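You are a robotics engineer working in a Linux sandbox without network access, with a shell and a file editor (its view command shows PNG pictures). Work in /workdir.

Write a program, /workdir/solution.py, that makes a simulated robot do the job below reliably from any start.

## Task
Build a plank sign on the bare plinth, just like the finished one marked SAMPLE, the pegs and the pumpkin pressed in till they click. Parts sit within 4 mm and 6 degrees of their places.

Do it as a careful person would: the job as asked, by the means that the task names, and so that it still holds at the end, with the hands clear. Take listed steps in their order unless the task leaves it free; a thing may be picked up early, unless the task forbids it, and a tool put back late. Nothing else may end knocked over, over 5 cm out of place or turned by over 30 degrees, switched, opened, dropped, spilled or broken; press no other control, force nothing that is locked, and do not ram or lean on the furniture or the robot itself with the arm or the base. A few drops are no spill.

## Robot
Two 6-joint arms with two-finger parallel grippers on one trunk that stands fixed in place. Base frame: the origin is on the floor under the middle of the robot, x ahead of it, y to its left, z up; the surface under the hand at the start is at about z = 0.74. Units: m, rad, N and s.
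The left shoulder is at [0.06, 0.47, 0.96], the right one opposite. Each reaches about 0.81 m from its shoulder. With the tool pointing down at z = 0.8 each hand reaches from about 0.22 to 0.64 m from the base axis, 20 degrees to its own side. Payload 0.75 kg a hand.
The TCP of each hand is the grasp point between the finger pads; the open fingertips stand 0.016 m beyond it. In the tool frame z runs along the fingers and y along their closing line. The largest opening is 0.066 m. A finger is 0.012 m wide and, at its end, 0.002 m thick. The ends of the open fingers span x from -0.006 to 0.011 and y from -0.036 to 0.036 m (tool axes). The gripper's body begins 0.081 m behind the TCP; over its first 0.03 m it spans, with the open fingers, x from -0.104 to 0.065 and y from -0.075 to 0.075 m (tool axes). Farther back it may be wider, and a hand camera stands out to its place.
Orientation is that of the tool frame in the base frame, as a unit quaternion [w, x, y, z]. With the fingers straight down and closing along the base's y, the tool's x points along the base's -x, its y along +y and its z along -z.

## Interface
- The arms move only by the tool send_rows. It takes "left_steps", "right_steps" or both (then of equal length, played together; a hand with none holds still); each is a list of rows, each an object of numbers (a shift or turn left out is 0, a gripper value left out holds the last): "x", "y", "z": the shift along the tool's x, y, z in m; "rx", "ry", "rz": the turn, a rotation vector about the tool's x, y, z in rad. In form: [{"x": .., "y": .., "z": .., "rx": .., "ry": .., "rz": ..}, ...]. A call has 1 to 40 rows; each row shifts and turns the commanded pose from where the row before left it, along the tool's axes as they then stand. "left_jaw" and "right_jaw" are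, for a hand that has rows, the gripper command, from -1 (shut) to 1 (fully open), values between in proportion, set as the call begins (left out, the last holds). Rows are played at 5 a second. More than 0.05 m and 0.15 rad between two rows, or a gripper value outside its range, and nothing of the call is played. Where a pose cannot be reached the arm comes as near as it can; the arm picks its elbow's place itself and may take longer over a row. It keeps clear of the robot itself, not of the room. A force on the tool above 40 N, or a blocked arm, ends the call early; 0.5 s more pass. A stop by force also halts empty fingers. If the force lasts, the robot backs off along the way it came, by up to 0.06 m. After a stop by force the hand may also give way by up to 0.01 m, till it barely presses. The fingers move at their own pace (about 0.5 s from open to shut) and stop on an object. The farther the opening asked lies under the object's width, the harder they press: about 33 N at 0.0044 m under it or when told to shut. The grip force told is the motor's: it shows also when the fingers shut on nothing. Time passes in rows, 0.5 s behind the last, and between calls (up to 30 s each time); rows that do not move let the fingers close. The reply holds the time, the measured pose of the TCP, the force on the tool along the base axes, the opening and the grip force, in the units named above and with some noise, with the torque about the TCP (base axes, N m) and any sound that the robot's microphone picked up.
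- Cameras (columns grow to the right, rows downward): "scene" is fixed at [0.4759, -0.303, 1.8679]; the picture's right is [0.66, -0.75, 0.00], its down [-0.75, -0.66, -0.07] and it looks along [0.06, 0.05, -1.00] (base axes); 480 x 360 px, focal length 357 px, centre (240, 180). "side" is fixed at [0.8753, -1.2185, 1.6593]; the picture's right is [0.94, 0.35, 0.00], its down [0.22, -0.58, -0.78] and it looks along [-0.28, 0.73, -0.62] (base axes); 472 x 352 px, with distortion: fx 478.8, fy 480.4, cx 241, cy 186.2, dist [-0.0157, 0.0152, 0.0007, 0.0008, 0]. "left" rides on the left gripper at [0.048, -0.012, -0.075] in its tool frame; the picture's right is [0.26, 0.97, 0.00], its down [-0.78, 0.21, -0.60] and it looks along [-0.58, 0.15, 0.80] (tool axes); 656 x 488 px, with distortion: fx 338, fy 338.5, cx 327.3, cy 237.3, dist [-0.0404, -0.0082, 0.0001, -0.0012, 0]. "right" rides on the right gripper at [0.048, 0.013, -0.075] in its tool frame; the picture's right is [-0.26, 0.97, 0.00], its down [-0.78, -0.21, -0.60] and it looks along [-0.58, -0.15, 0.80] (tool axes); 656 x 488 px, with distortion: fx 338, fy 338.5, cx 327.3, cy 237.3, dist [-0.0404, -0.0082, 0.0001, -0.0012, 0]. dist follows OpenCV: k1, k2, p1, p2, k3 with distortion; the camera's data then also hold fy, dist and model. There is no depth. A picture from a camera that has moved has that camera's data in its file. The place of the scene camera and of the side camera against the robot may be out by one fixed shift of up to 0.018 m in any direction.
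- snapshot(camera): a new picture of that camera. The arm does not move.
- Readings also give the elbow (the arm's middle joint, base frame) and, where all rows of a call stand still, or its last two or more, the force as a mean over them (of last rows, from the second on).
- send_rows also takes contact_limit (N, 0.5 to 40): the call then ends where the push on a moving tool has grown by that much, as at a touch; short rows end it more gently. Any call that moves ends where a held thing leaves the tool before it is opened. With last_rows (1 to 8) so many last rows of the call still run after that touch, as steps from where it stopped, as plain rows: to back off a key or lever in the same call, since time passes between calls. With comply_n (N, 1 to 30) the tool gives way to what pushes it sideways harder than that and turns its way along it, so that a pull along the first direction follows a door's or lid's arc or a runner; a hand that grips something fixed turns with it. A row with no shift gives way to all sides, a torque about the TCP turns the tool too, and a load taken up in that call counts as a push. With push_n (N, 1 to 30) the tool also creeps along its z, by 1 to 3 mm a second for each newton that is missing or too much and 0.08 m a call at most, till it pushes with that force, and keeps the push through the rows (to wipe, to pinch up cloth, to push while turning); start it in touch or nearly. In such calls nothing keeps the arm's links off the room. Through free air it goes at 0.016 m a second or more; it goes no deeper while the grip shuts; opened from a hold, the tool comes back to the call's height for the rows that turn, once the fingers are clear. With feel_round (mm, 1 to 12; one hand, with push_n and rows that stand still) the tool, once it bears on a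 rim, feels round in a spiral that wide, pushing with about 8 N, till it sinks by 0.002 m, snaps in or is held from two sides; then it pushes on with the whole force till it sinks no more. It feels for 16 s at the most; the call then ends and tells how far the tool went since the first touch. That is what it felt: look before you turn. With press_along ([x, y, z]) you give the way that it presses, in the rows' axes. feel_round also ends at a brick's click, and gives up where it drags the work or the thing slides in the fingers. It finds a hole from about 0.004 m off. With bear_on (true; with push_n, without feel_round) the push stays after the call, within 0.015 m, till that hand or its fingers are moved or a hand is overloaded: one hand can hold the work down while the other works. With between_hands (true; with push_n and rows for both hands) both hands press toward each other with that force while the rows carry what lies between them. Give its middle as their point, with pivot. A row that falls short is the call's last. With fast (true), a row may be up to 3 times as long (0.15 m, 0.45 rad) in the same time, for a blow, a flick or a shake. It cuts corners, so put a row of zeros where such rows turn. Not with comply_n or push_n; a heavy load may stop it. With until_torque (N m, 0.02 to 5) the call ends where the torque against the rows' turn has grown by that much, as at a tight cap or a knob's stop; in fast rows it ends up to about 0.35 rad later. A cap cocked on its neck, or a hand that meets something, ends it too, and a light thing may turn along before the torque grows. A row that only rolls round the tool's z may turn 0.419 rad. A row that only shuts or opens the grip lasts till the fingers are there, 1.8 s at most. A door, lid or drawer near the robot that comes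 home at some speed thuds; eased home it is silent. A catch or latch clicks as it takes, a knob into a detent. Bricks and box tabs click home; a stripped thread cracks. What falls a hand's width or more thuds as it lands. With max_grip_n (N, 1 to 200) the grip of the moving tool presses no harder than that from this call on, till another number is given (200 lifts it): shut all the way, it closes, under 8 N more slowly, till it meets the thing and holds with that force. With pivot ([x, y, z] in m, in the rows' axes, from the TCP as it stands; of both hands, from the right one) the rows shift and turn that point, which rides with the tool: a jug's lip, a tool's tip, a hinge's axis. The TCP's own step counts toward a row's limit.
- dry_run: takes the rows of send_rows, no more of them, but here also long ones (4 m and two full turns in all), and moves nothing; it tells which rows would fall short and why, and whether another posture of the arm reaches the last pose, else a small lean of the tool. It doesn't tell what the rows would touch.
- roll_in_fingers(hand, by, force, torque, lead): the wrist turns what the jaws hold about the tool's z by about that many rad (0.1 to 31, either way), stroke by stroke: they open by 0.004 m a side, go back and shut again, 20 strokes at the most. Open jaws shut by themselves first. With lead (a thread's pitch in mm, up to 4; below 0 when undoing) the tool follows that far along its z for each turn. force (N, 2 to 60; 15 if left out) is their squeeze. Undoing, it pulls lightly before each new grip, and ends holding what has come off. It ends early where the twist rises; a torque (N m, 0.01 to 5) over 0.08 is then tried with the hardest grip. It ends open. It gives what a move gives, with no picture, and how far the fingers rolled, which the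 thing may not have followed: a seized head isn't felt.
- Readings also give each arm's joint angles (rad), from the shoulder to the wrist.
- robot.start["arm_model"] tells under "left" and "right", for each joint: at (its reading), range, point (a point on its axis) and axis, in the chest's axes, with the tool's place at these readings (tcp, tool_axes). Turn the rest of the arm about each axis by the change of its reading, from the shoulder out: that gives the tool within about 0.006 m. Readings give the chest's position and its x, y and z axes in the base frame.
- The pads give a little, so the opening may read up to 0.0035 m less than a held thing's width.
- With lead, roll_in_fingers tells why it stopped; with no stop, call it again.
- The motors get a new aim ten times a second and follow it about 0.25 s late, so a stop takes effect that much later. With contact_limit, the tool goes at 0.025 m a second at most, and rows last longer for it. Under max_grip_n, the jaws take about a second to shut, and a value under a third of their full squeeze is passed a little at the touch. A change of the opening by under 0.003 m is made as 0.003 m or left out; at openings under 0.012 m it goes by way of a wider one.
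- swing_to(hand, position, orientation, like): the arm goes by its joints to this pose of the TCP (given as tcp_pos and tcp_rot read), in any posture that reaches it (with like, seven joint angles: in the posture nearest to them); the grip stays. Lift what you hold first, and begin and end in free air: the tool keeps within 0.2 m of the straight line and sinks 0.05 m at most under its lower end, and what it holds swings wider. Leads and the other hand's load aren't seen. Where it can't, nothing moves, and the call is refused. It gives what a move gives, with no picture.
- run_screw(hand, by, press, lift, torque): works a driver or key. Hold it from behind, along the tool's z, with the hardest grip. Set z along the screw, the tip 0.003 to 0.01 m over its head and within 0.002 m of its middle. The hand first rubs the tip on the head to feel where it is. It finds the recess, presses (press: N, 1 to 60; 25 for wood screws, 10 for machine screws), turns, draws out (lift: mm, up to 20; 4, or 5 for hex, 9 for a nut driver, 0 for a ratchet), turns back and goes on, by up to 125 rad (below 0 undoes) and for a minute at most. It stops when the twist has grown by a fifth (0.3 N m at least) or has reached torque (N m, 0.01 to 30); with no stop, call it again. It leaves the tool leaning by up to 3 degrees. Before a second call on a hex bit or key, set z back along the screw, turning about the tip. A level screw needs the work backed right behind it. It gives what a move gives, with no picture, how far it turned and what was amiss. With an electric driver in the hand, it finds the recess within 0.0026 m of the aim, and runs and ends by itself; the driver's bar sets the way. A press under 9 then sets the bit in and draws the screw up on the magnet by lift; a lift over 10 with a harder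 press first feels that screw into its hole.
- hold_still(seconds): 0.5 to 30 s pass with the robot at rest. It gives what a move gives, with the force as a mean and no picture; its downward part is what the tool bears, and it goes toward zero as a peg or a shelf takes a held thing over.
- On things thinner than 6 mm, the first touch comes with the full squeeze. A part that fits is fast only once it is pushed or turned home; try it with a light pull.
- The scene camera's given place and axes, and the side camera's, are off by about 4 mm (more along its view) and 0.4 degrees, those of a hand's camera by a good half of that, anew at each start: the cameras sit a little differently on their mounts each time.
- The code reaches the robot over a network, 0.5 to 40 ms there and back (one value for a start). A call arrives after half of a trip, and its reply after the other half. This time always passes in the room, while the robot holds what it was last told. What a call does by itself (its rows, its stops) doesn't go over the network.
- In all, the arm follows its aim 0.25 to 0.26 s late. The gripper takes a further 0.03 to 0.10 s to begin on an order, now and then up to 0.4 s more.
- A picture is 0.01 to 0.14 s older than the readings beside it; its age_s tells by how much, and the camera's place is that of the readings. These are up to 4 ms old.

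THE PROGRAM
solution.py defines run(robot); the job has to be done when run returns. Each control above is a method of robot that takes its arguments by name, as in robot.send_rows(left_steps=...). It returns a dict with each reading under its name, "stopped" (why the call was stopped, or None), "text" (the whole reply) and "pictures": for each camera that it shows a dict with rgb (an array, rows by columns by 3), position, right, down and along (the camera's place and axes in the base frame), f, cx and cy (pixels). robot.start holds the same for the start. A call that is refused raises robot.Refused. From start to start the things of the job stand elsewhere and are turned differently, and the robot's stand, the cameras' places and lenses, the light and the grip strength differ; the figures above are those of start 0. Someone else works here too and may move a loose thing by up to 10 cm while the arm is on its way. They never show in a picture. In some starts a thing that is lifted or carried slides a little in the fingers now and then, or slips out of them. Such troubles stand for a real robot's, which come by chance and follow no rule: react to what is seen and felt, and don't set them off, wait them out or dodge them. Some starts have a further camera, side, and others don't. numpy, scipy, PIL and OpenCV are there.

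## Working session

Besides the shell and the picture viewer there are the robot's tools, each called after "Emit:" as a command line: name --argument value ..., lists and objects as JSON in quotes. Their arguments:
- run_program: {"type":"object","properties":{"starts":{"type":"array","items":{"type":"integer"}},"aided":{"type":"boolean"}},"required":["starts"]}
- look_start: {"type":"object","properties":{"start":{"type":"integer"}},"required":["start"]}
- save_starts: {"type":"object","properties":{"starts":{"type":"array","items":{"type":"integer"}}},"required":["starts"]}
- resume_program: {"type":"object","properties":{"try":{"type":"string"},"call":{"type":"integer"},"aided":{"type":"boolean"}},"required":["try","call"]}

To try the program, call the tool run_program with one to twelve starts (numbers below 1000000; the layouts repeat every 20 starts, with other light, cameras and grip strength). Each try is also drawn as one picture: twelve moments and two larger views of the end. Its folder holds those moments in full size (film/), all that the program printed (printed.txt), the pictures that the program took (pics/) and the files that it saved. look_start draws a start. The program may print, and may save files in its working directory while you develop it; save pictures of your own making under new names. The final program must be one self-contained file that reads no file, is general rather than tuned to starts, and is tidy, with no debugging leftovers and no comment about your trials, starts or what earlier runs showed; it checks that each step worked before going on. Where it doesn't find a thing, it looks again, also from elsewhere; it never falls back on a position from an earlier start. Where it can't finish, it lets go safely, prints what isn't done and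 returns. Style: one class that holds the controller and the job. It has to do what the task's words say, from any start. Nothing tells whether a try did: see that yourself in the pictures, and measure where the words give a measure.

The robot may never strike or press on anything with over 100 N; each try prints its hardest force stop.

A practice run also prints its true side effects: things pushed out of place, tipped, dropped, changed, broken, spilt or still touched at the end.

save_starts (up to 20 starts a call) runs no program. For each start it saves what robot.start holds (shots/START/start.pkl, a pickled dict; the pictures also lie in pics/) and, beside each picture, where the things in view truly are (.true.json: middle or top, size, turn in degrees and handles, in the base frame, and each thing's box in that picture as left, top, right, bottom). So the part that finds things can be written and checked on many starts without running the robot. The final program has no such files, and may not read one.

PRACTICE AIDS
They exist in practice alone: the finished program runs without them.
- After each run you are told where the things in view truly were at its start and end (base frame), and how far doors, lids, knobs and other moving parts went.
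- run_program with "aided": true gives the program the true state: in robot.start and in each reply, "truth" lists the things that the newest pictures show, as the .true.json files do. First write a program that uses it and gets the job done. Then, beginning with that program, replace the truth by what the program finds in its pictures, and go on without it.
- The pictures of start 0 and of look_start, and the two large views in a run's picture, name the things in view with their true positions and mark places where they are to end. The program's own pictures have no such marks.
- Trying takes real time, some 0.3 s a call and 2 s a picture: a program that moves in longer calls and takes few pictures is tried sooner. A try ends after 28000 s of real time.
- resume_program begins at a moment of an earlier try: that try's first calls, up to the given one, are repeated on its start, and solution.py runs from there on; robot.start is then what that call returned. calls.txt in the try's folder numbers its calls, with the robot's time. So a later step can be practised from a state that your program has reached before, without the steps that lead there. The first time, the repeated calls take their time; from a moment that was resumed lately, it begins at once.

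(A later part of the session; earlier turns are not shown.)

Emit:
run_program --starts '[140,142,143,144,145,147,148,149,151,152,155,156]' --aided true

```text
start 140: the program ran to its end; ended at 1068 s after 379 calls; force stops 0; side effects: none; picture: runs/052_start140/film.png
truly, at the start (base frame, m): bare sign plinth middle [0.633, -0.251, 0.753], turned 167.0 degrees; grooved post middle [0.547, -0.42, 0.856], turned 178.0 degrees; grooved post middle [0.544, -0.51, 0.856], turned -92.0 degrees; green plank middle [0.445, 0.119, 0.764], turned -116.0 degrees; orange plank middle [0.538, 0.073, 0.764], turned -116.0 degrees; white plank middle [0.352, 0.165, 0.764], turned -116.0 degrees; red plank middle [0.492, 0.096, 0.764], turned -116.0 degrees; yellow plank middle [0.398, 0.142, 0.764], turned -116.0 degrees; sign cap rail middle [0.423, -0.215, 0.748], turned 103.0 degrees; cream pumpkin peg middle [0.335, -0.114, 0.754], turned 62.0 degrees; cream pumpkin peg middle [0.445, -0.678, 0.754], turned -60.0 degrees; orange wooden pumpkin middle [0.371, -0.27, 0.758], turned -170.0 degrees; plank rack middle [0.445, 0.119, 0.746], turned -116.0 degrees; post and peg rack middle [0.496, -0.464, 0.758], turned -92.0 degrees
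truly, at the end (base frame, m): bare sign plinth middle [0.354, -0.027, 0.753], turned 150.0 degrees; grooved post middle [0.257, 0.005, 0.846], turned -31.0 degrees; grooved post middle [0.429, -0.096, 0.846], turned 150.0 degrees; green plank middle [0.342, -0.045, 0.784], turned 150.0 degrees; orange plank middle [0.343, -0.045, 0.82], turned 150.0 degrees; white plank middle [0.343, -0.046, 0.856], turned 150.0 degrees; red plank middle [0.342, -0.046, 0.892], turned 150.0 degrees; yellow plank middle [0.343, -0.046, 0.928], turned 150.0 degrees; sign cap rail middle [0.343, -0.046, 0.955], turned 150.0 degrees; cream pumpkin peg middle [0.433, -0.098, 0.962], turned -71.0 degrees; cream pumpkin peg middle [0.253, 0.007, 0.962], turned 177.0 degrees; orange wooden pumpkin middle [0.293, 0.039, 0.777], turned -46.0 degrees; post and peg rack middle [0.496, -0.464, 0.758], turned -92.0 degrees
The sign is built.
[]
calls 379 sim 1068 real 1619 cpu 164

start 142: the program ran to its end; ended at 1092 s after 399 calls; force stops 0; side effects: none; picture: runs/052_start142/film.png
truly, at the start (base frame, m): bare sign plinth middle [0.637, 0.091, 0.753], turned -5.0 degrees; grooved post middle [0.606, -0.154, 0.856], turned 157.0 degrees; grooved post middle [0.572, -0.237, 0.856], turned -113.0 degrees; green plank middle [0.506, 0.375, 0.764], turned -77.0 degrees; orange plank middle [0.607, 0.398, 0.764], turned -77.0 degrees; white plank middle [0.404, 0.353, 0.764], turned -77.0 degrees; red plank middle [0.557, 0.387, 0.764], turned -77.0 degrees; yellow plank middle [0.455, 0.364, 0.764], turned -77.0 degrees; sign cap rail middle [0.32, 0.077, 0.748], turned 27.0 degrees; cream pumpkin peg middle [0.363, -0.111, 0.754], turned -135.0 degrees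; cream pumpkin peg middle [0.31, -0.261, 0.754], turned 20.0 degrees; orange wooden pumpkin middle [0.256, 0.051, 0.778], turned 159.0 degrees; post and peg rack middle [0.543, -0.176, 0.758], turned -113.0 degrees; plank rack middle [0.506, 0.375, 0.746], turned -77.0 degrees
truly, at the end (base frame, m): bare sign plinth middle [0.357, 0.051, 0.753], turned 24.0 degrees; grooved post middle [0.44, 0.112, 0.846], turned -156.0 degrees; grooved post middle [0.257, 0.031, 0.846], turned 24.0 degrees; green plank middle [0.349, 0.072, 0.784], turned 24.0 degrees; orange plank middle [0.349, 0.072, 0.82], turned 24.0 degrees; white plank middle [0.349, 0.072, 0.856], turned 24.0 degrees; red plank middle [0.348, 0.072, 0.892], turned 24.0 degrees; yellow plank middle [0.348, 0.072, 0.928], turned 24.0 degrees; sign cap rail middle [0.348, 0.071, 0.955], turned -156.0 degrees; cream pumpkin peg middle [0.443, 0.114, 0.962], turned -59.0 degrees; cream pumpkin peg middle [0.254, 0.03, 0.962], turned -77.0 degrees; orange wooden pumpkin middle [0.445, 0.062, 0.777], turned 72.0 degrees
The sign is built.
[]
calls 399 sim 1092 real 1634 cpu 140

start 143: the program ran to its end; ended at 1059 s after 394 calls; force stops 0; side effects: none; picture: runs/052_start143/film.png
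truly, at the start (base frame, m): bare sign plinth middle [0.693, -0.223, 0.753], turned -130.0 degrees; grooved post middle [0.435, -0.421, 0.856], turned -157.0 degrees; grooved post middle [0.47, -0.504, 0.856], turned -67.0 degrees; green plank middle [0.503, 0.124, 0.764], turned -85.0 degrees; orange plank middle [0.606, 0.133, 0.764], turned -85.0 degrees; white plank middle [0.399, 0.115, 0.764], turned -85.0 degrees; red plank middle [0.554, 0.128, 0.764], turned -85.0 degrees; yellow plank middle [0.451, 0.12, 0.764], turned -85.0 degrees; sign cap rail middle [0.498, -0.184, 0.748], turned -95.0 degrees; cream pumpkin peg middle [0.366, -0.045, 0.754], turned 124.0 degrees; cream pumpkin peg middle [0.588, -0.448, 0.754], turned -8.0 degrees; orange wooden pumpkin middle [0.416, -0.266, 0.762], turned -62.0 degrees; post and peg rack middle [0.406, -0.482, 0.758], turned -67.0 degrees; plank rack middle [0.503, 0.124, 0.746], turned -85.0 degrees
truly, at the end (base frame, m): bare sign plinth middle [0.324, -0.081, 0.753], turned -56.0 degrees; grooved post middle [0.286, 0.015, 0.846], turned -56.0 degrees; grooved post middle [0.398, -0.152, 0.846], turned 124.0 degrees; green plank middle [0.342, -0.068, 0.784], turned -56.0 degrees; orange plank middle [0.342, -0.067, 0.82], turned -56.0 degrees; white plank middle [0.342, -0.068, 0.856], turned -56.0 degrees; red plank middle [0.342, -0.069, 0.892], turned -56.0 degrees; yellow plank middle [0.342, -0.069, 0.928], turned -56.0 degrees; sign cap rail middle [0.342, -0.069, 0.955], turned 124.0 degrees; cream pumpkin peg middle [0.4, -0.155, 0.962], turned -47.0 degrees; cream pumpkin peg middle [0.284, 0.018, 0.962], turned 169.0 degrees; orange wooden pumpkin middle [0.35, -0.166, 0.777], turned 15.0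 degrees; post and peg rack middle [0.406, -0.482, 0.758], turned -67.0 degrees
The sign is built.
["23:the colours on the plank rack can't be made out", '74:the rail is not where it should be']
calls 394 sim 1059 real 1570 cpu 153

start 144: the program ran to its end; ended at 1022 s after 362 calls; force stops 0; side effects: none; picture: runs/052_start144/film.png
truly, at the start (base frame, m): bare sign plinth middle [0.567, -0.079, 0.753], turned -76.0 degrees; grooved post middle [0.516, -0.357, 0.856], turned -179.0 degrees; grooved post middle [0.518, -0.447, 0.856], turned -89.0 degrees; green plank middle [0.527, 0.235, 0.764], turned -76.0 degrees; orange plank middle [0.628, 0.26, 0.764], turned -76.0 degrees; white plank middle [0.426, 0.21, 0.764], turned -76.0 degrees; red plank middle [0.577, 0.248, 0.764], turned -76.0 degrees; yellow plank middle [0.476, 0.223, 0.764], turned -76.0 degrees; sign cap rail middle [0.339, -0.125, 0.748], turned 132.0 degrees; cream pumpkin peg middle [0.31, -0.349, 0.754], turned 20.0 degrees; cream pumpkin peg middle [0.55, -0.294, 0.754], turned 113.0 degrees; orange wooden pumpkin middle [0.501, -0.547, 0.762], turned 4.0 degrees; plank rack middle [0.527, 0.235, 0.746], turned -76.0 degrees; post and peg rack middle [0.467, -0.403, 0.758], turned -89.0 degrees
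truly, at the end (base frame, m): bare sign plinth middle [0.366, -0.008, 0.753], turned -12.0 degrees; grooved post middle [0.272, 0.034, 0.846], turned -12.0 degrees; grooved post middle [0.468, -0.006, 0.846], turned 169.0 degrees; green plank middle [0.371, 0.014, 0.784], turned -12.0 degrees; orange plank middle [0.37, 0.014, 0.82], turned -12.0 degrees; white plank middle [0.37, 0.014, 0.856], turned -12.0 degrees; red plank middle [0.37, 0.014, 0.892], turned -12.0 degrees; yellow plank middle [0.37, 0.014, 0.928], turned -12.0 degrees; sign cap rail middle [0.37, 0.014, 0.955], turned 169.0 degrees; cream pumpkin peg middle [0.268, 0.035, 0.962], turned -150.0 degrees; cream pumpkin peg middle [0.472, -0.007, 0.962], turned -104.0 degrees; orange wooden pumpkin middle [0.444, -0.05, 0.777], turned -62.0 degrees; post and peg rack middle [0.467, -0.403, 0.758], turned -89.0 degrees
The sign is built.
[]
calls 362 sim 1022 real 1526 cpu 148

start 145: the program ran to its end; ended at 1045 s after 365 calls; force stops 0; side effects: none; picture: runs/052_start145/film.png
truly, at the start (base frame, m): bare sign plinth middle [0.414, 0.009, 0.753], turned 178.0 degrees; grooved post middle [0.519, -0.326, 0.856], turned 169.0 degrees; grooved post middle [0.502, -0.414, 0.856], turned -101.0 degrees; green plank middle [0.497, 0.218, 0.764], turned -89.0 degrees; orange plank middle [0.601, 0.22, 0.764], turned -89.0 degrees; white plank middle [0.393, 0.215, 0.764], turned -89.0 degrees; red plank middle [0.549, 0.219, 0.764], turned -89.0 degrees; yellow plank middle [0.445, 0.217, 0.764], turned -89.0 degrees; sign cap rail middle [0.625, -0.156, 0.748], turned -88.0 degrees; cream pumpkin peg middle [0.402, -0.139, 0.754], turned 124.0 degrees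; cream pumpkin peg middle [0.392, -0.279, 0.775], turned -63.0 degrees; orange wooden pumpkin middle [0.559, -0.111, 0.762], turned -80.0 degrees; plank rack middle [0.497, 0.218, 0.746], turned -89.0 degrees; post and peg rack middle [0.461, -0.361, 0.758], turned -101.0 degrees
truly, at the end (base frame, m): bare sign plinth middle [0.291, 0.06, 0.753], turned 101.0 degrees; grooved post middle [0.288, -0.042, 0.846], turned 101.0 degrees; grooved post middle [0.251, 0.154, 0.846], turned -80.0 degrees; green plank middle [0.269, 0.056, 0.784], turned 100.0 degrees; orange plank middle [0.269, 0.055, 0.82], turned 101.0 degrees; white plank middle [0.269, 0.056, 0.856], turned 101.0 degrees; red plank middle [0.269, 0.055, 0.892], turned 101.0 degrees; yellow plank middle [0.27, 0.055, 0.928], turned 101.0 degrees; sign cap rail middle [0.269, 0.056, 0.955], turned -79.0 degrees; cream pumpkin peg middle [0.288, -0.046, 0.962], turned -40.0 degrees; cream pumpkin peg middle [0.25, 0.157, 0.962], turned 19.0 degrees; orange wooden pumpkin middle [0.301, 0.148, 0.777], turned 100.0 degrees
The sign is built.
[]
calls 365 sim 1045 real 1492 cpu 136

start 147: the program ran to its end; ended at 1161 s after 411 calls; force stops 0; side effects: none; picture: runs/052_start147/film.png
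truly, at the start (base frame, m): bare sign plinth middle [0.465, 0.094, 0.753], turned 0.0 degrees; grooved post middle [0.397, -0.252, 0.856], turned -158.0 degrees; grooved post middle [0.431, -0.336, 0.856], turned -68.0 degrees; green plank middle [0.456, 0.31, 0.764], turned -77.0 degrees; orange plank middle [0.558, 0.333, 0.764], turned -77.0 degrees; white plank middle [0.355, 0.288, 0.764], turned -77.0 degrees; red plank middle [0.507, 0.322, 0.764], turned -77.0 degrees; yellow plank middle [0.406, 0.299, 0.764], turned -77.0 degrees; sign cap rail middle [0.3, -0.066, 0.748], turned 140.0 degrees; cream pumpkin peg middle [0.59, -0.124, 0.754], turned 167.0 degrees; cream pumpkin peg middle [0.487, -0.09, 0.754], turned 167.0 degrees; orange wooden pumpkin middle [0.68, -0.07, 0.762], turned -65.0 degrees; plank rack middle [0.456, 0.31, 0.746], turned -77.0 degrees; post and peg rack middle [0.368, -0.313, 0.758], turned -68.0 degrees
truly, at the end (base frame, m): bare sign plinth middle [0.365, 0.037, 0.753], turned 1.0 degrees; grooved post middle [0.265, 0.057, 0.846], turned 1.0 degrees; grooved post middle [0.465, 0.061, 0.846], turned -179.0 degrees; green plank middle [0.366, 0.059, 0.784], turned 2.0 degrees; orange plank middle [0.365, 0.059, 0.82], turned 1.0 degrees; white plank middle [0.366, 0.059, 0.856], turned 1.0 degrees; red plank middle [0.366, 0.059, 0.892], turned 1.0 degrees; yellow plank middle [0.366, 0.059, 0.928], turned 1.0 degrees; sign cap rail middle [0.365, 0.06, 0.955], turned 1.0 degrees; cream pumpkin peg middle [0.469, 0.061, 0.962], turned -62.0 degrees; cream pumpkin peg middle [0.261, 0.056, 0.962], turned -176.0 degrees; orange wooden pumpkin middle [0.451, 0.012, 0.777], turned 46.0 degrees
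The sign is built.
['74:the pumpkin is not where it should be', "81:the pumpkin can't be moved to a better place", '142:the grasp missed the pumpkin', '148:the pumpkin is not where it should be']
calls 411 sim 1161 real 1725 cpu 169

start 148: the program ran to its end; ended at 1065 s after 383 calls; force stops 0; side effects: none; picture: runs/052_start148/film.png
truly, at the start (base frame, m): bare sign plinth middle [0.581, -0.012, 0.753], turned -67.0 degrees; grooved post middle [0.535, -0.305, 0.856], turned 180.0 degrees; grooved post middle [0.535, -0.395, 0.856], turned -90.0 degrees; green plank middle [0.477, 0.277, 0.764], turned -96.0 degrees; orange plank middle [0.581, 0.267, 0.764], turned -96.0 degrees; white plank middle [0.374, 0.287, 0.764], turned -96.0 degrees; red plank middle [0.529, 0.272, 0.764], turned -96.0 degrees; yellow plank middle [0.425, 0.282, 0.764], turned -96.0 degrees; sign cap rail middle [0.31, -0.058, 0.748], turned 72.0 degrees; cream pumpkin peg middle [0.717, -0.224, 0.754], turned 39.0 degrees; cream pumpkin peg middle [0.514, -0.508, 0.754], turned -39.0 degrees; orange wooden pumpkin middle [0.321, -0.212, 0.762], turned 179.0 degrees; plank rack middle [0.477, 0.277, 0.746], turned -96.0 degrees; post and peg rack middle [0.485, -0.35, 0.758], turned -90.0 degrees
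truly, at the end (base frame, m): bare sign plinth middle [0.364, 0.01, 0.753], turned 2.0 degrees; grooved post middle [0.264, 0.028, 0.846], turned 2.0 degrees; grooved post middle [0.464, 0.035, 0.846], turned -178.0 degrees; green plank middle [0.363, 0.032, 0.784], turned 2.0 degrees; orange plank middle [0.364, 0.031, 0.82], turned 2.0 degrees; white plank middle [0.364, 0.031, 0.856], turned 2.0 degrees; red plank middle [0.364, 0.031, 0.892], turned 2.0 degrees; yellow plank middle [0.364, 0.031, 0.928], turned 2.0 degrees; sign cap rail middle [0.364, 0.031, 0.955], turned -178.0 degrees; cream pumpkin peg middle [0.468, 0.035, 0.962], turned -107.0 degrees; cream pumpkin peg middle [0.26, 0.028, 0.962], turned -153.0 degrees; orange wooden pumpkin middle [0.45, -0.014, 0.777], turned -131.0 degrees
The sign is built.
[]
calls 383 sim 1066 real 1552 cpu 145

start 149: the program ran to its end; ended at 1076 s after 369 calls; force stops 0; side effects: none; picture: runs/052_start149/film.png
truly, at the start (base frame, m): bare sign plinth middle [0.627, -0.101, 0.753], turned 91.0 degrees; grooved post middle [0.617, -0.313, 0.856], turned 178.0 degrees; grooved post middle [0.614, -0.403, 0.856], turned -92.0 degrees; green plank middle [0.539, 0.232, 0.764], turned -76.0 degrees; orange plank middle [0.64, 0.258, 0.764], turned -76.0 degrees; white plank middle [0.439, 0.207, 0.764], turned -76.0 degrees; red plank middle [0.59, 0.245, 0.764], turned -76.0 degrees; yellow plank middle [0.489, 0.22, 0.764], turned -76.0 degrees; sign cap rail middle [0.295, -0.19, 0.748], turned 74.0 degrees; cream pumpkin peg middle [0.389, -0.153, 0.754], turned -166.0 degrees; cream pumpkin peg middle [0.5, -0.458, 0.774], turned -56.0 degrees; orange wooden pumpkin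 middle [0.5, -0.207, 0.762], turned 48.0 degrees; plank rack middle [0.539, 0.232, 0.746], turned -76.0 degrees
truly, at the end (base frame, m): bare sign plinth middle [0.318, 0.078, 0.753], turned 97.0 degrees; grooved post middle [0.284, 0.174, 0.846], turned -83.0 degrees; grooved post middle [0.308, -0.025, 0.846], turned 97.0 degrees; green plank middle [0.296, 0.075, 0.784], turned 97.0 degrees; orange plank middle [0.296, 0.075, 0.82], turned 97.0 degrees; white plank middle [0.296, 0.075, 0.856], turned 97.0 degrees; red plank middle [0.296, 0.075, 0.892], turned 97.0 degrees; yellow plank middle [0.296, 0.075, 0.928], turned 97.0 degrees; sign cap rail middle [0.297, 0.075, 0.955], turned -83.0 degrees; cream pumpkin peg middle [0.283, 0.178, 0.962], turned 174.0 degrees; cream pumpkin peg middle [0.309, -0.029, 0.962], turned -113.0 degrees; orange wooden pumpkin middle [0.333, 0.165, 0.777], turned -126.0 degrees
The sign is built.
[]
calls 369 sim 1076 real 1527 cpu 156

start 151: the program ran to its end; ended at 1222 s after 424 calls; force stops 0; side effects: none; picture: runs/052_start151/film.png
truly, at the start (base frame, m): bare sign plinth middle [0.493, -0.1, 0.753], turned 87.0 degrees; grooved post middle [0.616, -0.395, 0.856], turned -178.0 degrees; grooved post middle [0.62, -0.485, 0.856], turned -88.0 degrees; green plank middle [0.563, 0.179, 0.764], turned -98.0 degrees; orange plank middle [0.666, 0.164, 0.764], turned -98.0 degrees; white plank middle [0.46, 0.194, 0.764], turned -98.0 degrees; red plank middle [0.614, 0.171, 0.764], turned -98.0 degrees; yellow plank middle [0.511, 0.186, 0.764], turned -98.0 degrees; sign cap rail middle [0.34, 0.15, 0.748], turned 90.0 degrees; cream pumpkin peg middle [0.655, -0.181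, 0.754], turned -57.0 degrees; cream pumpkin peg middle [0.404, -0.313, 0.754], turned -82.0 degrees; orange wooden pumpkin middle [0.377, -0.235, 0.762], turned -33.0 degrees; plank rack middle [0.563, 0.179, 0.746], turned -98.0 degrees
truly, at the end (base frame, m): bare sign plinth middle [0.287, 0.033, 0.753], turned 85.0 degrees; grooved post middle [0.275, 0.135, 0.846], turned -95.0 degrees; grooved post middle [0.255, -0.065, 0.846], turned 85.0 degrees; green plank middle [0.265, 0.035, 0.784], turned 84.0 degrees; orange plank middle [0.266, 0.036, 0.82], turned 84.0 degrees; white plank middle [0.266, 0.035, 0.856], turned 84.0 degrees; red plank middle [0.265, 0.034, 0.892], turned 84.0 degrees; yellow plank middle [0.265, 0.036, 0.928], turned 84.0 degrees; sign cap rail middle [0.483, -0.176, 0.748], turned 90.0 degrees; cream pumpkin peg middle [0.655, -0.181, 0.754], turned -57.0 degrees; cream pumpkin peg middle [0.404, -0.313, 0.754], turned -82.0 degrees; orange wooden pumpkin middle [0.321, 0.115, 0.777], turned -124.0 degrees
Not set in: rail, peg, peg (the rail can't be made out in the hand).
['279:the plank has shifted', "297:the plank doesn't keep still in the hand", '355:the rail has shifted', "374:the rail can't be made out in the hand", "398:the rail can't be made out in the hand", "407:the rail can't be made out in the hand", "416:the rail can't be made out in the hand"]
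calls 424 sim 1222 real 1733 cpu 216

start 152: the program ran to its end; ended at 1097 s after 394 calls; force stops 0; side effects: none; picture: runs/052_start152/film.png
truly, at the start (base frame, m): bare sign plinth middle [0.687, -0.16, 0.753], turned 158.0 degrees; grooved post middle [0.49, -0.431, 0.856], turned -179.0 degrees; grooved post middle [0.492, -0.521, 0.856], turned -89.0 degrees; green plank middle [0.444, 0.085, 0.764], turned -92.0 degrees; orange plank middle [0.547, 0.082, 0.764], turned -92.0 degrees; white plank middle [0.34, 0.088, 0.764], turned -92.0 degrees; red plank middle [0.495, 0.083, 0.764], turned -92.0 degrees; yellow plank middle [0.392, 0.086, 0.764], turned -92.0 degrees; sign cap rail middle [0.444, -0.185, 0.748], turned -92.0 degrees; cream pumpkin peg middle [0.355, -0.204, 0.754], turned 71.0 degrees; cream pumpkin peg middle [0.683, -0.442, 0.754], turned 62.0 degrees; orange wooden pumpkin middle [0.55, -0.371, 0.762], turned -42.0 degrees; plank rack middle [0.444, 0.085, 0.746], turned -92.0 degrees; post and peg rack middle [0.441, -0.477, 0.758], turned -89.0 degrees; finished sample sign middle [0.737, 0.164, 0.867], turned -80.0 degrees
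truly, at the end (base frame, m): bare sign plinth middle [0.39, -0.13, 0.753], turned 166.0 degrees; grooved post middle [0.287, -0.127, 0.846], turned -14.0 degrees; grooved post middle [0.482, -0.176, 0.846], turned 165.0 degrees; green plank middle [0.385, -0.151, 0.784], turned 166.0 degrees; orange plank middle [0.385, -0.152, 0.82], turned 166.0 degrees; white plank middle [0.385, -0.152, 0.856], turned 166.0 degrees; red plank middle [0.384, -0.152, 0.892], turned 166.0 degrees; yellow plank middle [0.384, -0.151, 0.928], turned 166.0 degrees; sign cap rail middle [0.385, -0.151, 0.955], turned 166.0 degrees; cream pumpkin peg middle [0.485, -0.177, 0.962], turned -145.0 degrees; cream pumpkin peg middle [0.283, -0.126, 0.962], turned -79.0 degrees; orange wooden pumpkin middle [0.314, -0.084, 0.777], turned -19.0 degrees; post and peg rack middle [0.441, -0.477, 0.758], turned -88.0 degrees
The sign is built.
[]
calls 394 sim 1097 real 1620 cpu 155

start 155: the program ran to its end; ended at 1098 s after 392 calls; force stops 0; side effects: none; picture: runs/052_start155/film.png
truly, at the start (base frame, m): bare sign plinth middle [0.586, -0.192, 0.753], turned -4.0 degrees; grooved post middle [0.489, -0.469, 0.856], turned -179.0 degrees; grooved post middle [0.491, -0.559, 0.856], turned -89.0 degrees; green plank middle [0.449, 0.098, 0.764], turned -77.0 degrees; orange plank middle [0.55, 0.121, 0.764], turned -77.0 degrees; white plank middle [0.347, 0.075, 0.764], turned -77.0 degrees; red plank middle [0.5, 0.11, 0.764], turned -77.0 degrees; yellow plank middle [0.398, 0.087, 0.764], turned -77.0 degrees; sign cap rail middle [0.38, -0.333, 0.748], turned 165.0 degrees; cream pumpkin peg middle [0.352, -0.192, 0.754], turned 135.0 degrees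; cream pumpkin peg middle [0.62, -0.45, 0.754], turned -33.0 degrees; orange wooden pumpkin middle [0.545, -0.317, 0.762], turned 29.0 degrees; plank rack middle [0.449, 0.098, 0.746], turned -77.0 degrees; post and peg rack middle [0.44, -0.516, 0.758], turned -89.0 degrees
truly, at the end (base frame, m): bare sign plinth middle [0.338, -0.144, 0.753], turned -47.0 degrees; grooved post middle [0.286, -0.057, 0.846], turned -47.0 degrees; grooved post middle [0.423, -0.202, 0.846], turned 133.0 degrees; green plank middle [0.355, -0.13, 0.784], turned -46.0 degrees; orange plank middle [0.354, -0.129, 0.82], turned -46.0 degrees; white plank middle [0.354, -0.129, 0.856], turned -47.0 degrees; red plank middle [0.354, -0.129, 0.892], turned -46.0 degrees; yellow plank middle [0.354, -0.129, 0.928], turned -46.0 degrees; sign cap rail middle [0.354, -0.129, 0.955], turned -46.0 degrees; cream pumpkin peg middle [0.283, -0.054, 0.962], turned -154.0 degrees; cream pumpkin peg middle [0.426, -0.205, 0.962], turned -66.0 degrees; orange wooden pumpkin middle [0.378, -0.224, 0.777], turned -23.0 degrees; post and peg rack middle [0.44, -0.516, 0.758], turned -89.0 degrees
The sign is built.
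[]
calls 392 sim 1098 real 1640 cpu 146

start 156: the program ran to its end; ended at 1341 s after 456 calls; force stops 0; side effects: none; picture: runs/052_start156/film.png
truly, at the start (base frame, m): bare sign plinth middle [0.369, 0.279, 0.753], turned 84.0 degrees; grooved post middle [0.527, -0.227, 0.856], turned 172.0 degrees; grooved post middle [0.515, -0.316, 0.856], turned -98.0 degrees; green plank middle [0.625, 0.364, 0.764], turned -100.0 degrees; orange plank middle [0.727, 0.345, 0.764], turned -100.0 degrees; white plank middle [0.522, 0.383, 0.764], turned -100.0 degrees; red plank middle [0.676, 0.354, 0.764], turned -100.0 degrees; yellow plank middle [0.573, 0.373, 0.764], turned -100.0 degrees; sign cap rail middle [0.526, 0.045, 0.748], turned 172.0 degrees; cream pumpkin peg middle [0.249, -0.212, 0.754], turned -140.0 degrees; cream pumpkin peg middle [0.704, -0.137, 0.754], turned 6.0 degrees; orange wooden pumpkin middle [0.595, -0.058, 0.762], turned -174.0 degrees; post and peg rack middle [0.472, -0.265, 0.758], turned -98.0 degrees; plank rack middle [0.625, 0.364, 0.746], turned -100.0 degrees
truly, at the end (base frame, m): bare sign plinth middle [0.306, 0.075, 0.753], turned 91.0 degrees; grooved post middle [0.282, 0.175, 0.846], turned -89.0 degrees; grooved post middle [0.286, -0.026, 0.846], turned 91.0 degrees; green plank middle [0.285, 0.074, 0.784], turned 91.0 degrees; orange plank middle [0.284, 0.074, 0.82], turned 91.0 degrees; white plank middle [0.284, 0.074, 0.856], turned 91.0 degrees; red plank middle [0.285, 0.075, 0.892], turned 91.0 degrees; yellow plank middle [0.285, 0.075, 0.928], turned 91.0 degrees; sign cap rail middle [0.285, 0.075, 0.955], turned 91.0 degrees; cream pumpkin peg middle [0.282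, 0.179, 0.962], turned -148.0 degrees; cream pumpkin peg middle [0.287, -0.03, 0.962], turned 73.0 degrees; orange wooden pumpkin middle [0.331, 0.16, 0.777], turned -76.0 degrees
The sign is built.
['86:the plinth has shifted', '118:the pumpkin has shifted', '342:the grasp missed the peg', '349:the peg is not where it should be']
calls 456 sim 1341 real 1922 cpu 224
```

```bash
cd /workdir && cat dev/lg.sh; grep -n "" runs/052_start151/log.txt | awk -F: '$1>0' | sed -n '/mount rail/,$p' | cut -c1-220 | head -120
```

```text
#!/bin/bash
# lg.sh RUN from to : compact log between two call numbers
awk -v a=${2:-0} -v b=${3:-9999} '{ if (match($0, /(@| )[0-9]+ /)) { t=substr($0,RSTART+1,RLENGTH-2); if ($1!="true" && $1!="hold" && $1!="est") n=t+0 } if (n>=a && n<=b) print }' /workdir/runs/$1*/log.txt | grep -v "  see.*bad: \[\]" | sed 's/  */ /g;s/ F \[.*w / w /;s/\[ /[/g;s/\. / /g;s/\.\]/]/g'
289:> mount rail @350 t=969
290:> pick @350 t=969
291:  hold right cost 0.7 at [0. 0. 0.] z [ 0.26  0.   -0.97] y [0. 1. 0.] skew 0
292:  see 353 right d 0.0mm 0.0deg ok: 1 bad: ['rail']
293:  see 355 right d 0.2mm 0.1deg ok: 3 bad: []
294:! pick Trouble('the rail has shifted')
295:!! 355 the rail has shifted @ mount>mount>fetch>pick>grab>take_hold>take_hold>close_in
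296:> recover left @355 t=987
297:> recover right @355 t=987
298:> mount rail @355 t=987
299:> pick @355 t=987
300:  hold right cost 1.0 at [0. 0. 0.] z [ 0.26  0.   -0.97] y [0. 1. 0.] skew 0
301:  see 357 right d 0.2mm 0.0deg ok: 2 bad: []
302:  settle 361 tries 2 left 0.4
303:  settle 363 tries 2 left 1.2
304:  shut 364 w 31.2 grip 28.200
305:  guide 367 f 0 miss [-1.5  0.2 -0.6] rot [-0.2 -0.   0.1] F [4 6 0] lead [ -1   7 -14   3   8   1] w 31.2
306:  see 370 left d 0.7mm 0.1deg ok: 6 bad: ['rail']
307:  see 372 left d 0.4mm 0.0deg ok: 4 bad: ['rail']
308:  see 374 left d 0.5mm 0.0deg ok: 6 bad: ['rail']
309:  watch 374 in hand [0. 0. 0.] mm [0. 0. 0.] deg scatter [4.4, 4.4]
310:!! 374 the rail can't be made out in the hand @ mount>mount>seat_rail>watch>watch
311:> recover left @374 t=1047
312:> recover right @374 t=1047
313:> mount rail @374 t=1047
314:  guide 376 f 0 miss [-1.7  0.7 -2. ] rot [0.  0.3 0.2] F [ 8  6 -4] lead [ 0 -1 -4  4  1  2] w 31.2
315:  settle 377 tries 1 left 1.7
316:  guide 378 f 1 miss [ 0.3 -1.   0.3] rot [0.  0.1 0.2] F [ 8  6 -1] lead [ 1  0  9  1 -6  2] w 31.2
317:> release rail @378 t=1061
318:> pick @380 t=1065
319:  hold right cost 0.8 at [0. 0. 0.] z [ 0.26  0.   -0.97] y [0. 1. 0.] skew 0
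320:  see 383 right d 1.0mm 0.1deg ok: 3 bad: []
321:  settle 386 tries 1 left 1.9
322:  settle 388 tries 2 left 1.3
323:  shut 389 w 31.2 grip 28.200
324:  guide 392 f 0 miss [-1.8 -0.5 -1.5] rot [-0.1  0.1  0.1] F [-4 -9 -6] lead [  1   5 -13   2   7   2] w 31.2
325:  see 394 left d 0.4mm 0.1deg ok: 10 bad: ['rail']
326:  see 396 left d 0.6mm 0.2deg ok: 10 bad: ['rail']
327:  see 398 left d 0.2mm 0.1deg ok: 9 bad: ['rail']
328:  watch 398 in hand [0. 0. 0.] mm [0. 0. 0.] deg scatter [4.4, 4.4]
329:!! 398 the rail can't be made out in the hand @ mount>mount>seat_rail>watch>watch
330:> recover left @398 t=1116
331:> recover right @398 t=1116
332:> mount rail @398 t=1116
333:  guide 401 f 0 miss [-2.3 -0.5  1.7] rot [-0.   0.3  0.3] F [-1 -2 -2] lead [ 2  5 -2  0 -8  6] w 31.2
334:  see 403 left d 0.2mm 0.1deg ok: 10 bad: ['rail']
335:  see 405 left d 0.3mm 0.1deg ok: 11 bad: ['rail']
336:  see 407 left d 0.6mm 0.0deg ok: 9 bad: ['rail']
337:  watch 407 in hand [0. 0. 0.] mm [0. 0. 0.] deg scatter [5.4, 5.4]
338:!! 407 the rail can't be made out in the hand @ mount>mount>seat_rail>watch>watch
339:> recover left @407 t=1155
340:> recover right @407 t=1155
341:> mount rail @407 t=1155
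342:  guide 410 f 0 miss [-0.5 -0.4  0.7] rot [-0.1 -0.1 -0. ] F [ 4 11  2] lead [ 0  3 -2  2  1  0] w 31.2
343:  see 412 left d 0.4mm 0.1deg ok: 6 bad: ['rail']
344:  see 414 left d 1.2mm 0.1deg ok: 6 bad: ['rail']
345:  see 416 left d 0.4mm 0.1deg ok: 6 bad: ['rail']
346:  watch 416 in hand [0. 0. 0.] mm [0. 0. 0.] deg scatter [6.2, 6.2]
347:!! 416 the rail can't be made out in the hand @ mount>mount>seat_rail>watch>watch
348:> recover left @416 t=1192
349:> recover right @416 t=1192
350:  guide 418 f 0 miss [-0.1 -0.5  0.8] rot [-0.2  0.1  0.3] F [ 6  4 -2] lead [ 0  1  2  4 -2  2] w 31.2
351:  settle 419 tries 1 left 1.4
352:  guide 420 f 1 miss [ 0.3 -0.2  0.4] rot [-0.3 -0.  -0. ] F [10  8 -1] lead [-2  6 -4  3  7 -2] w 31.2
353:> release rail @420 t=1206
```

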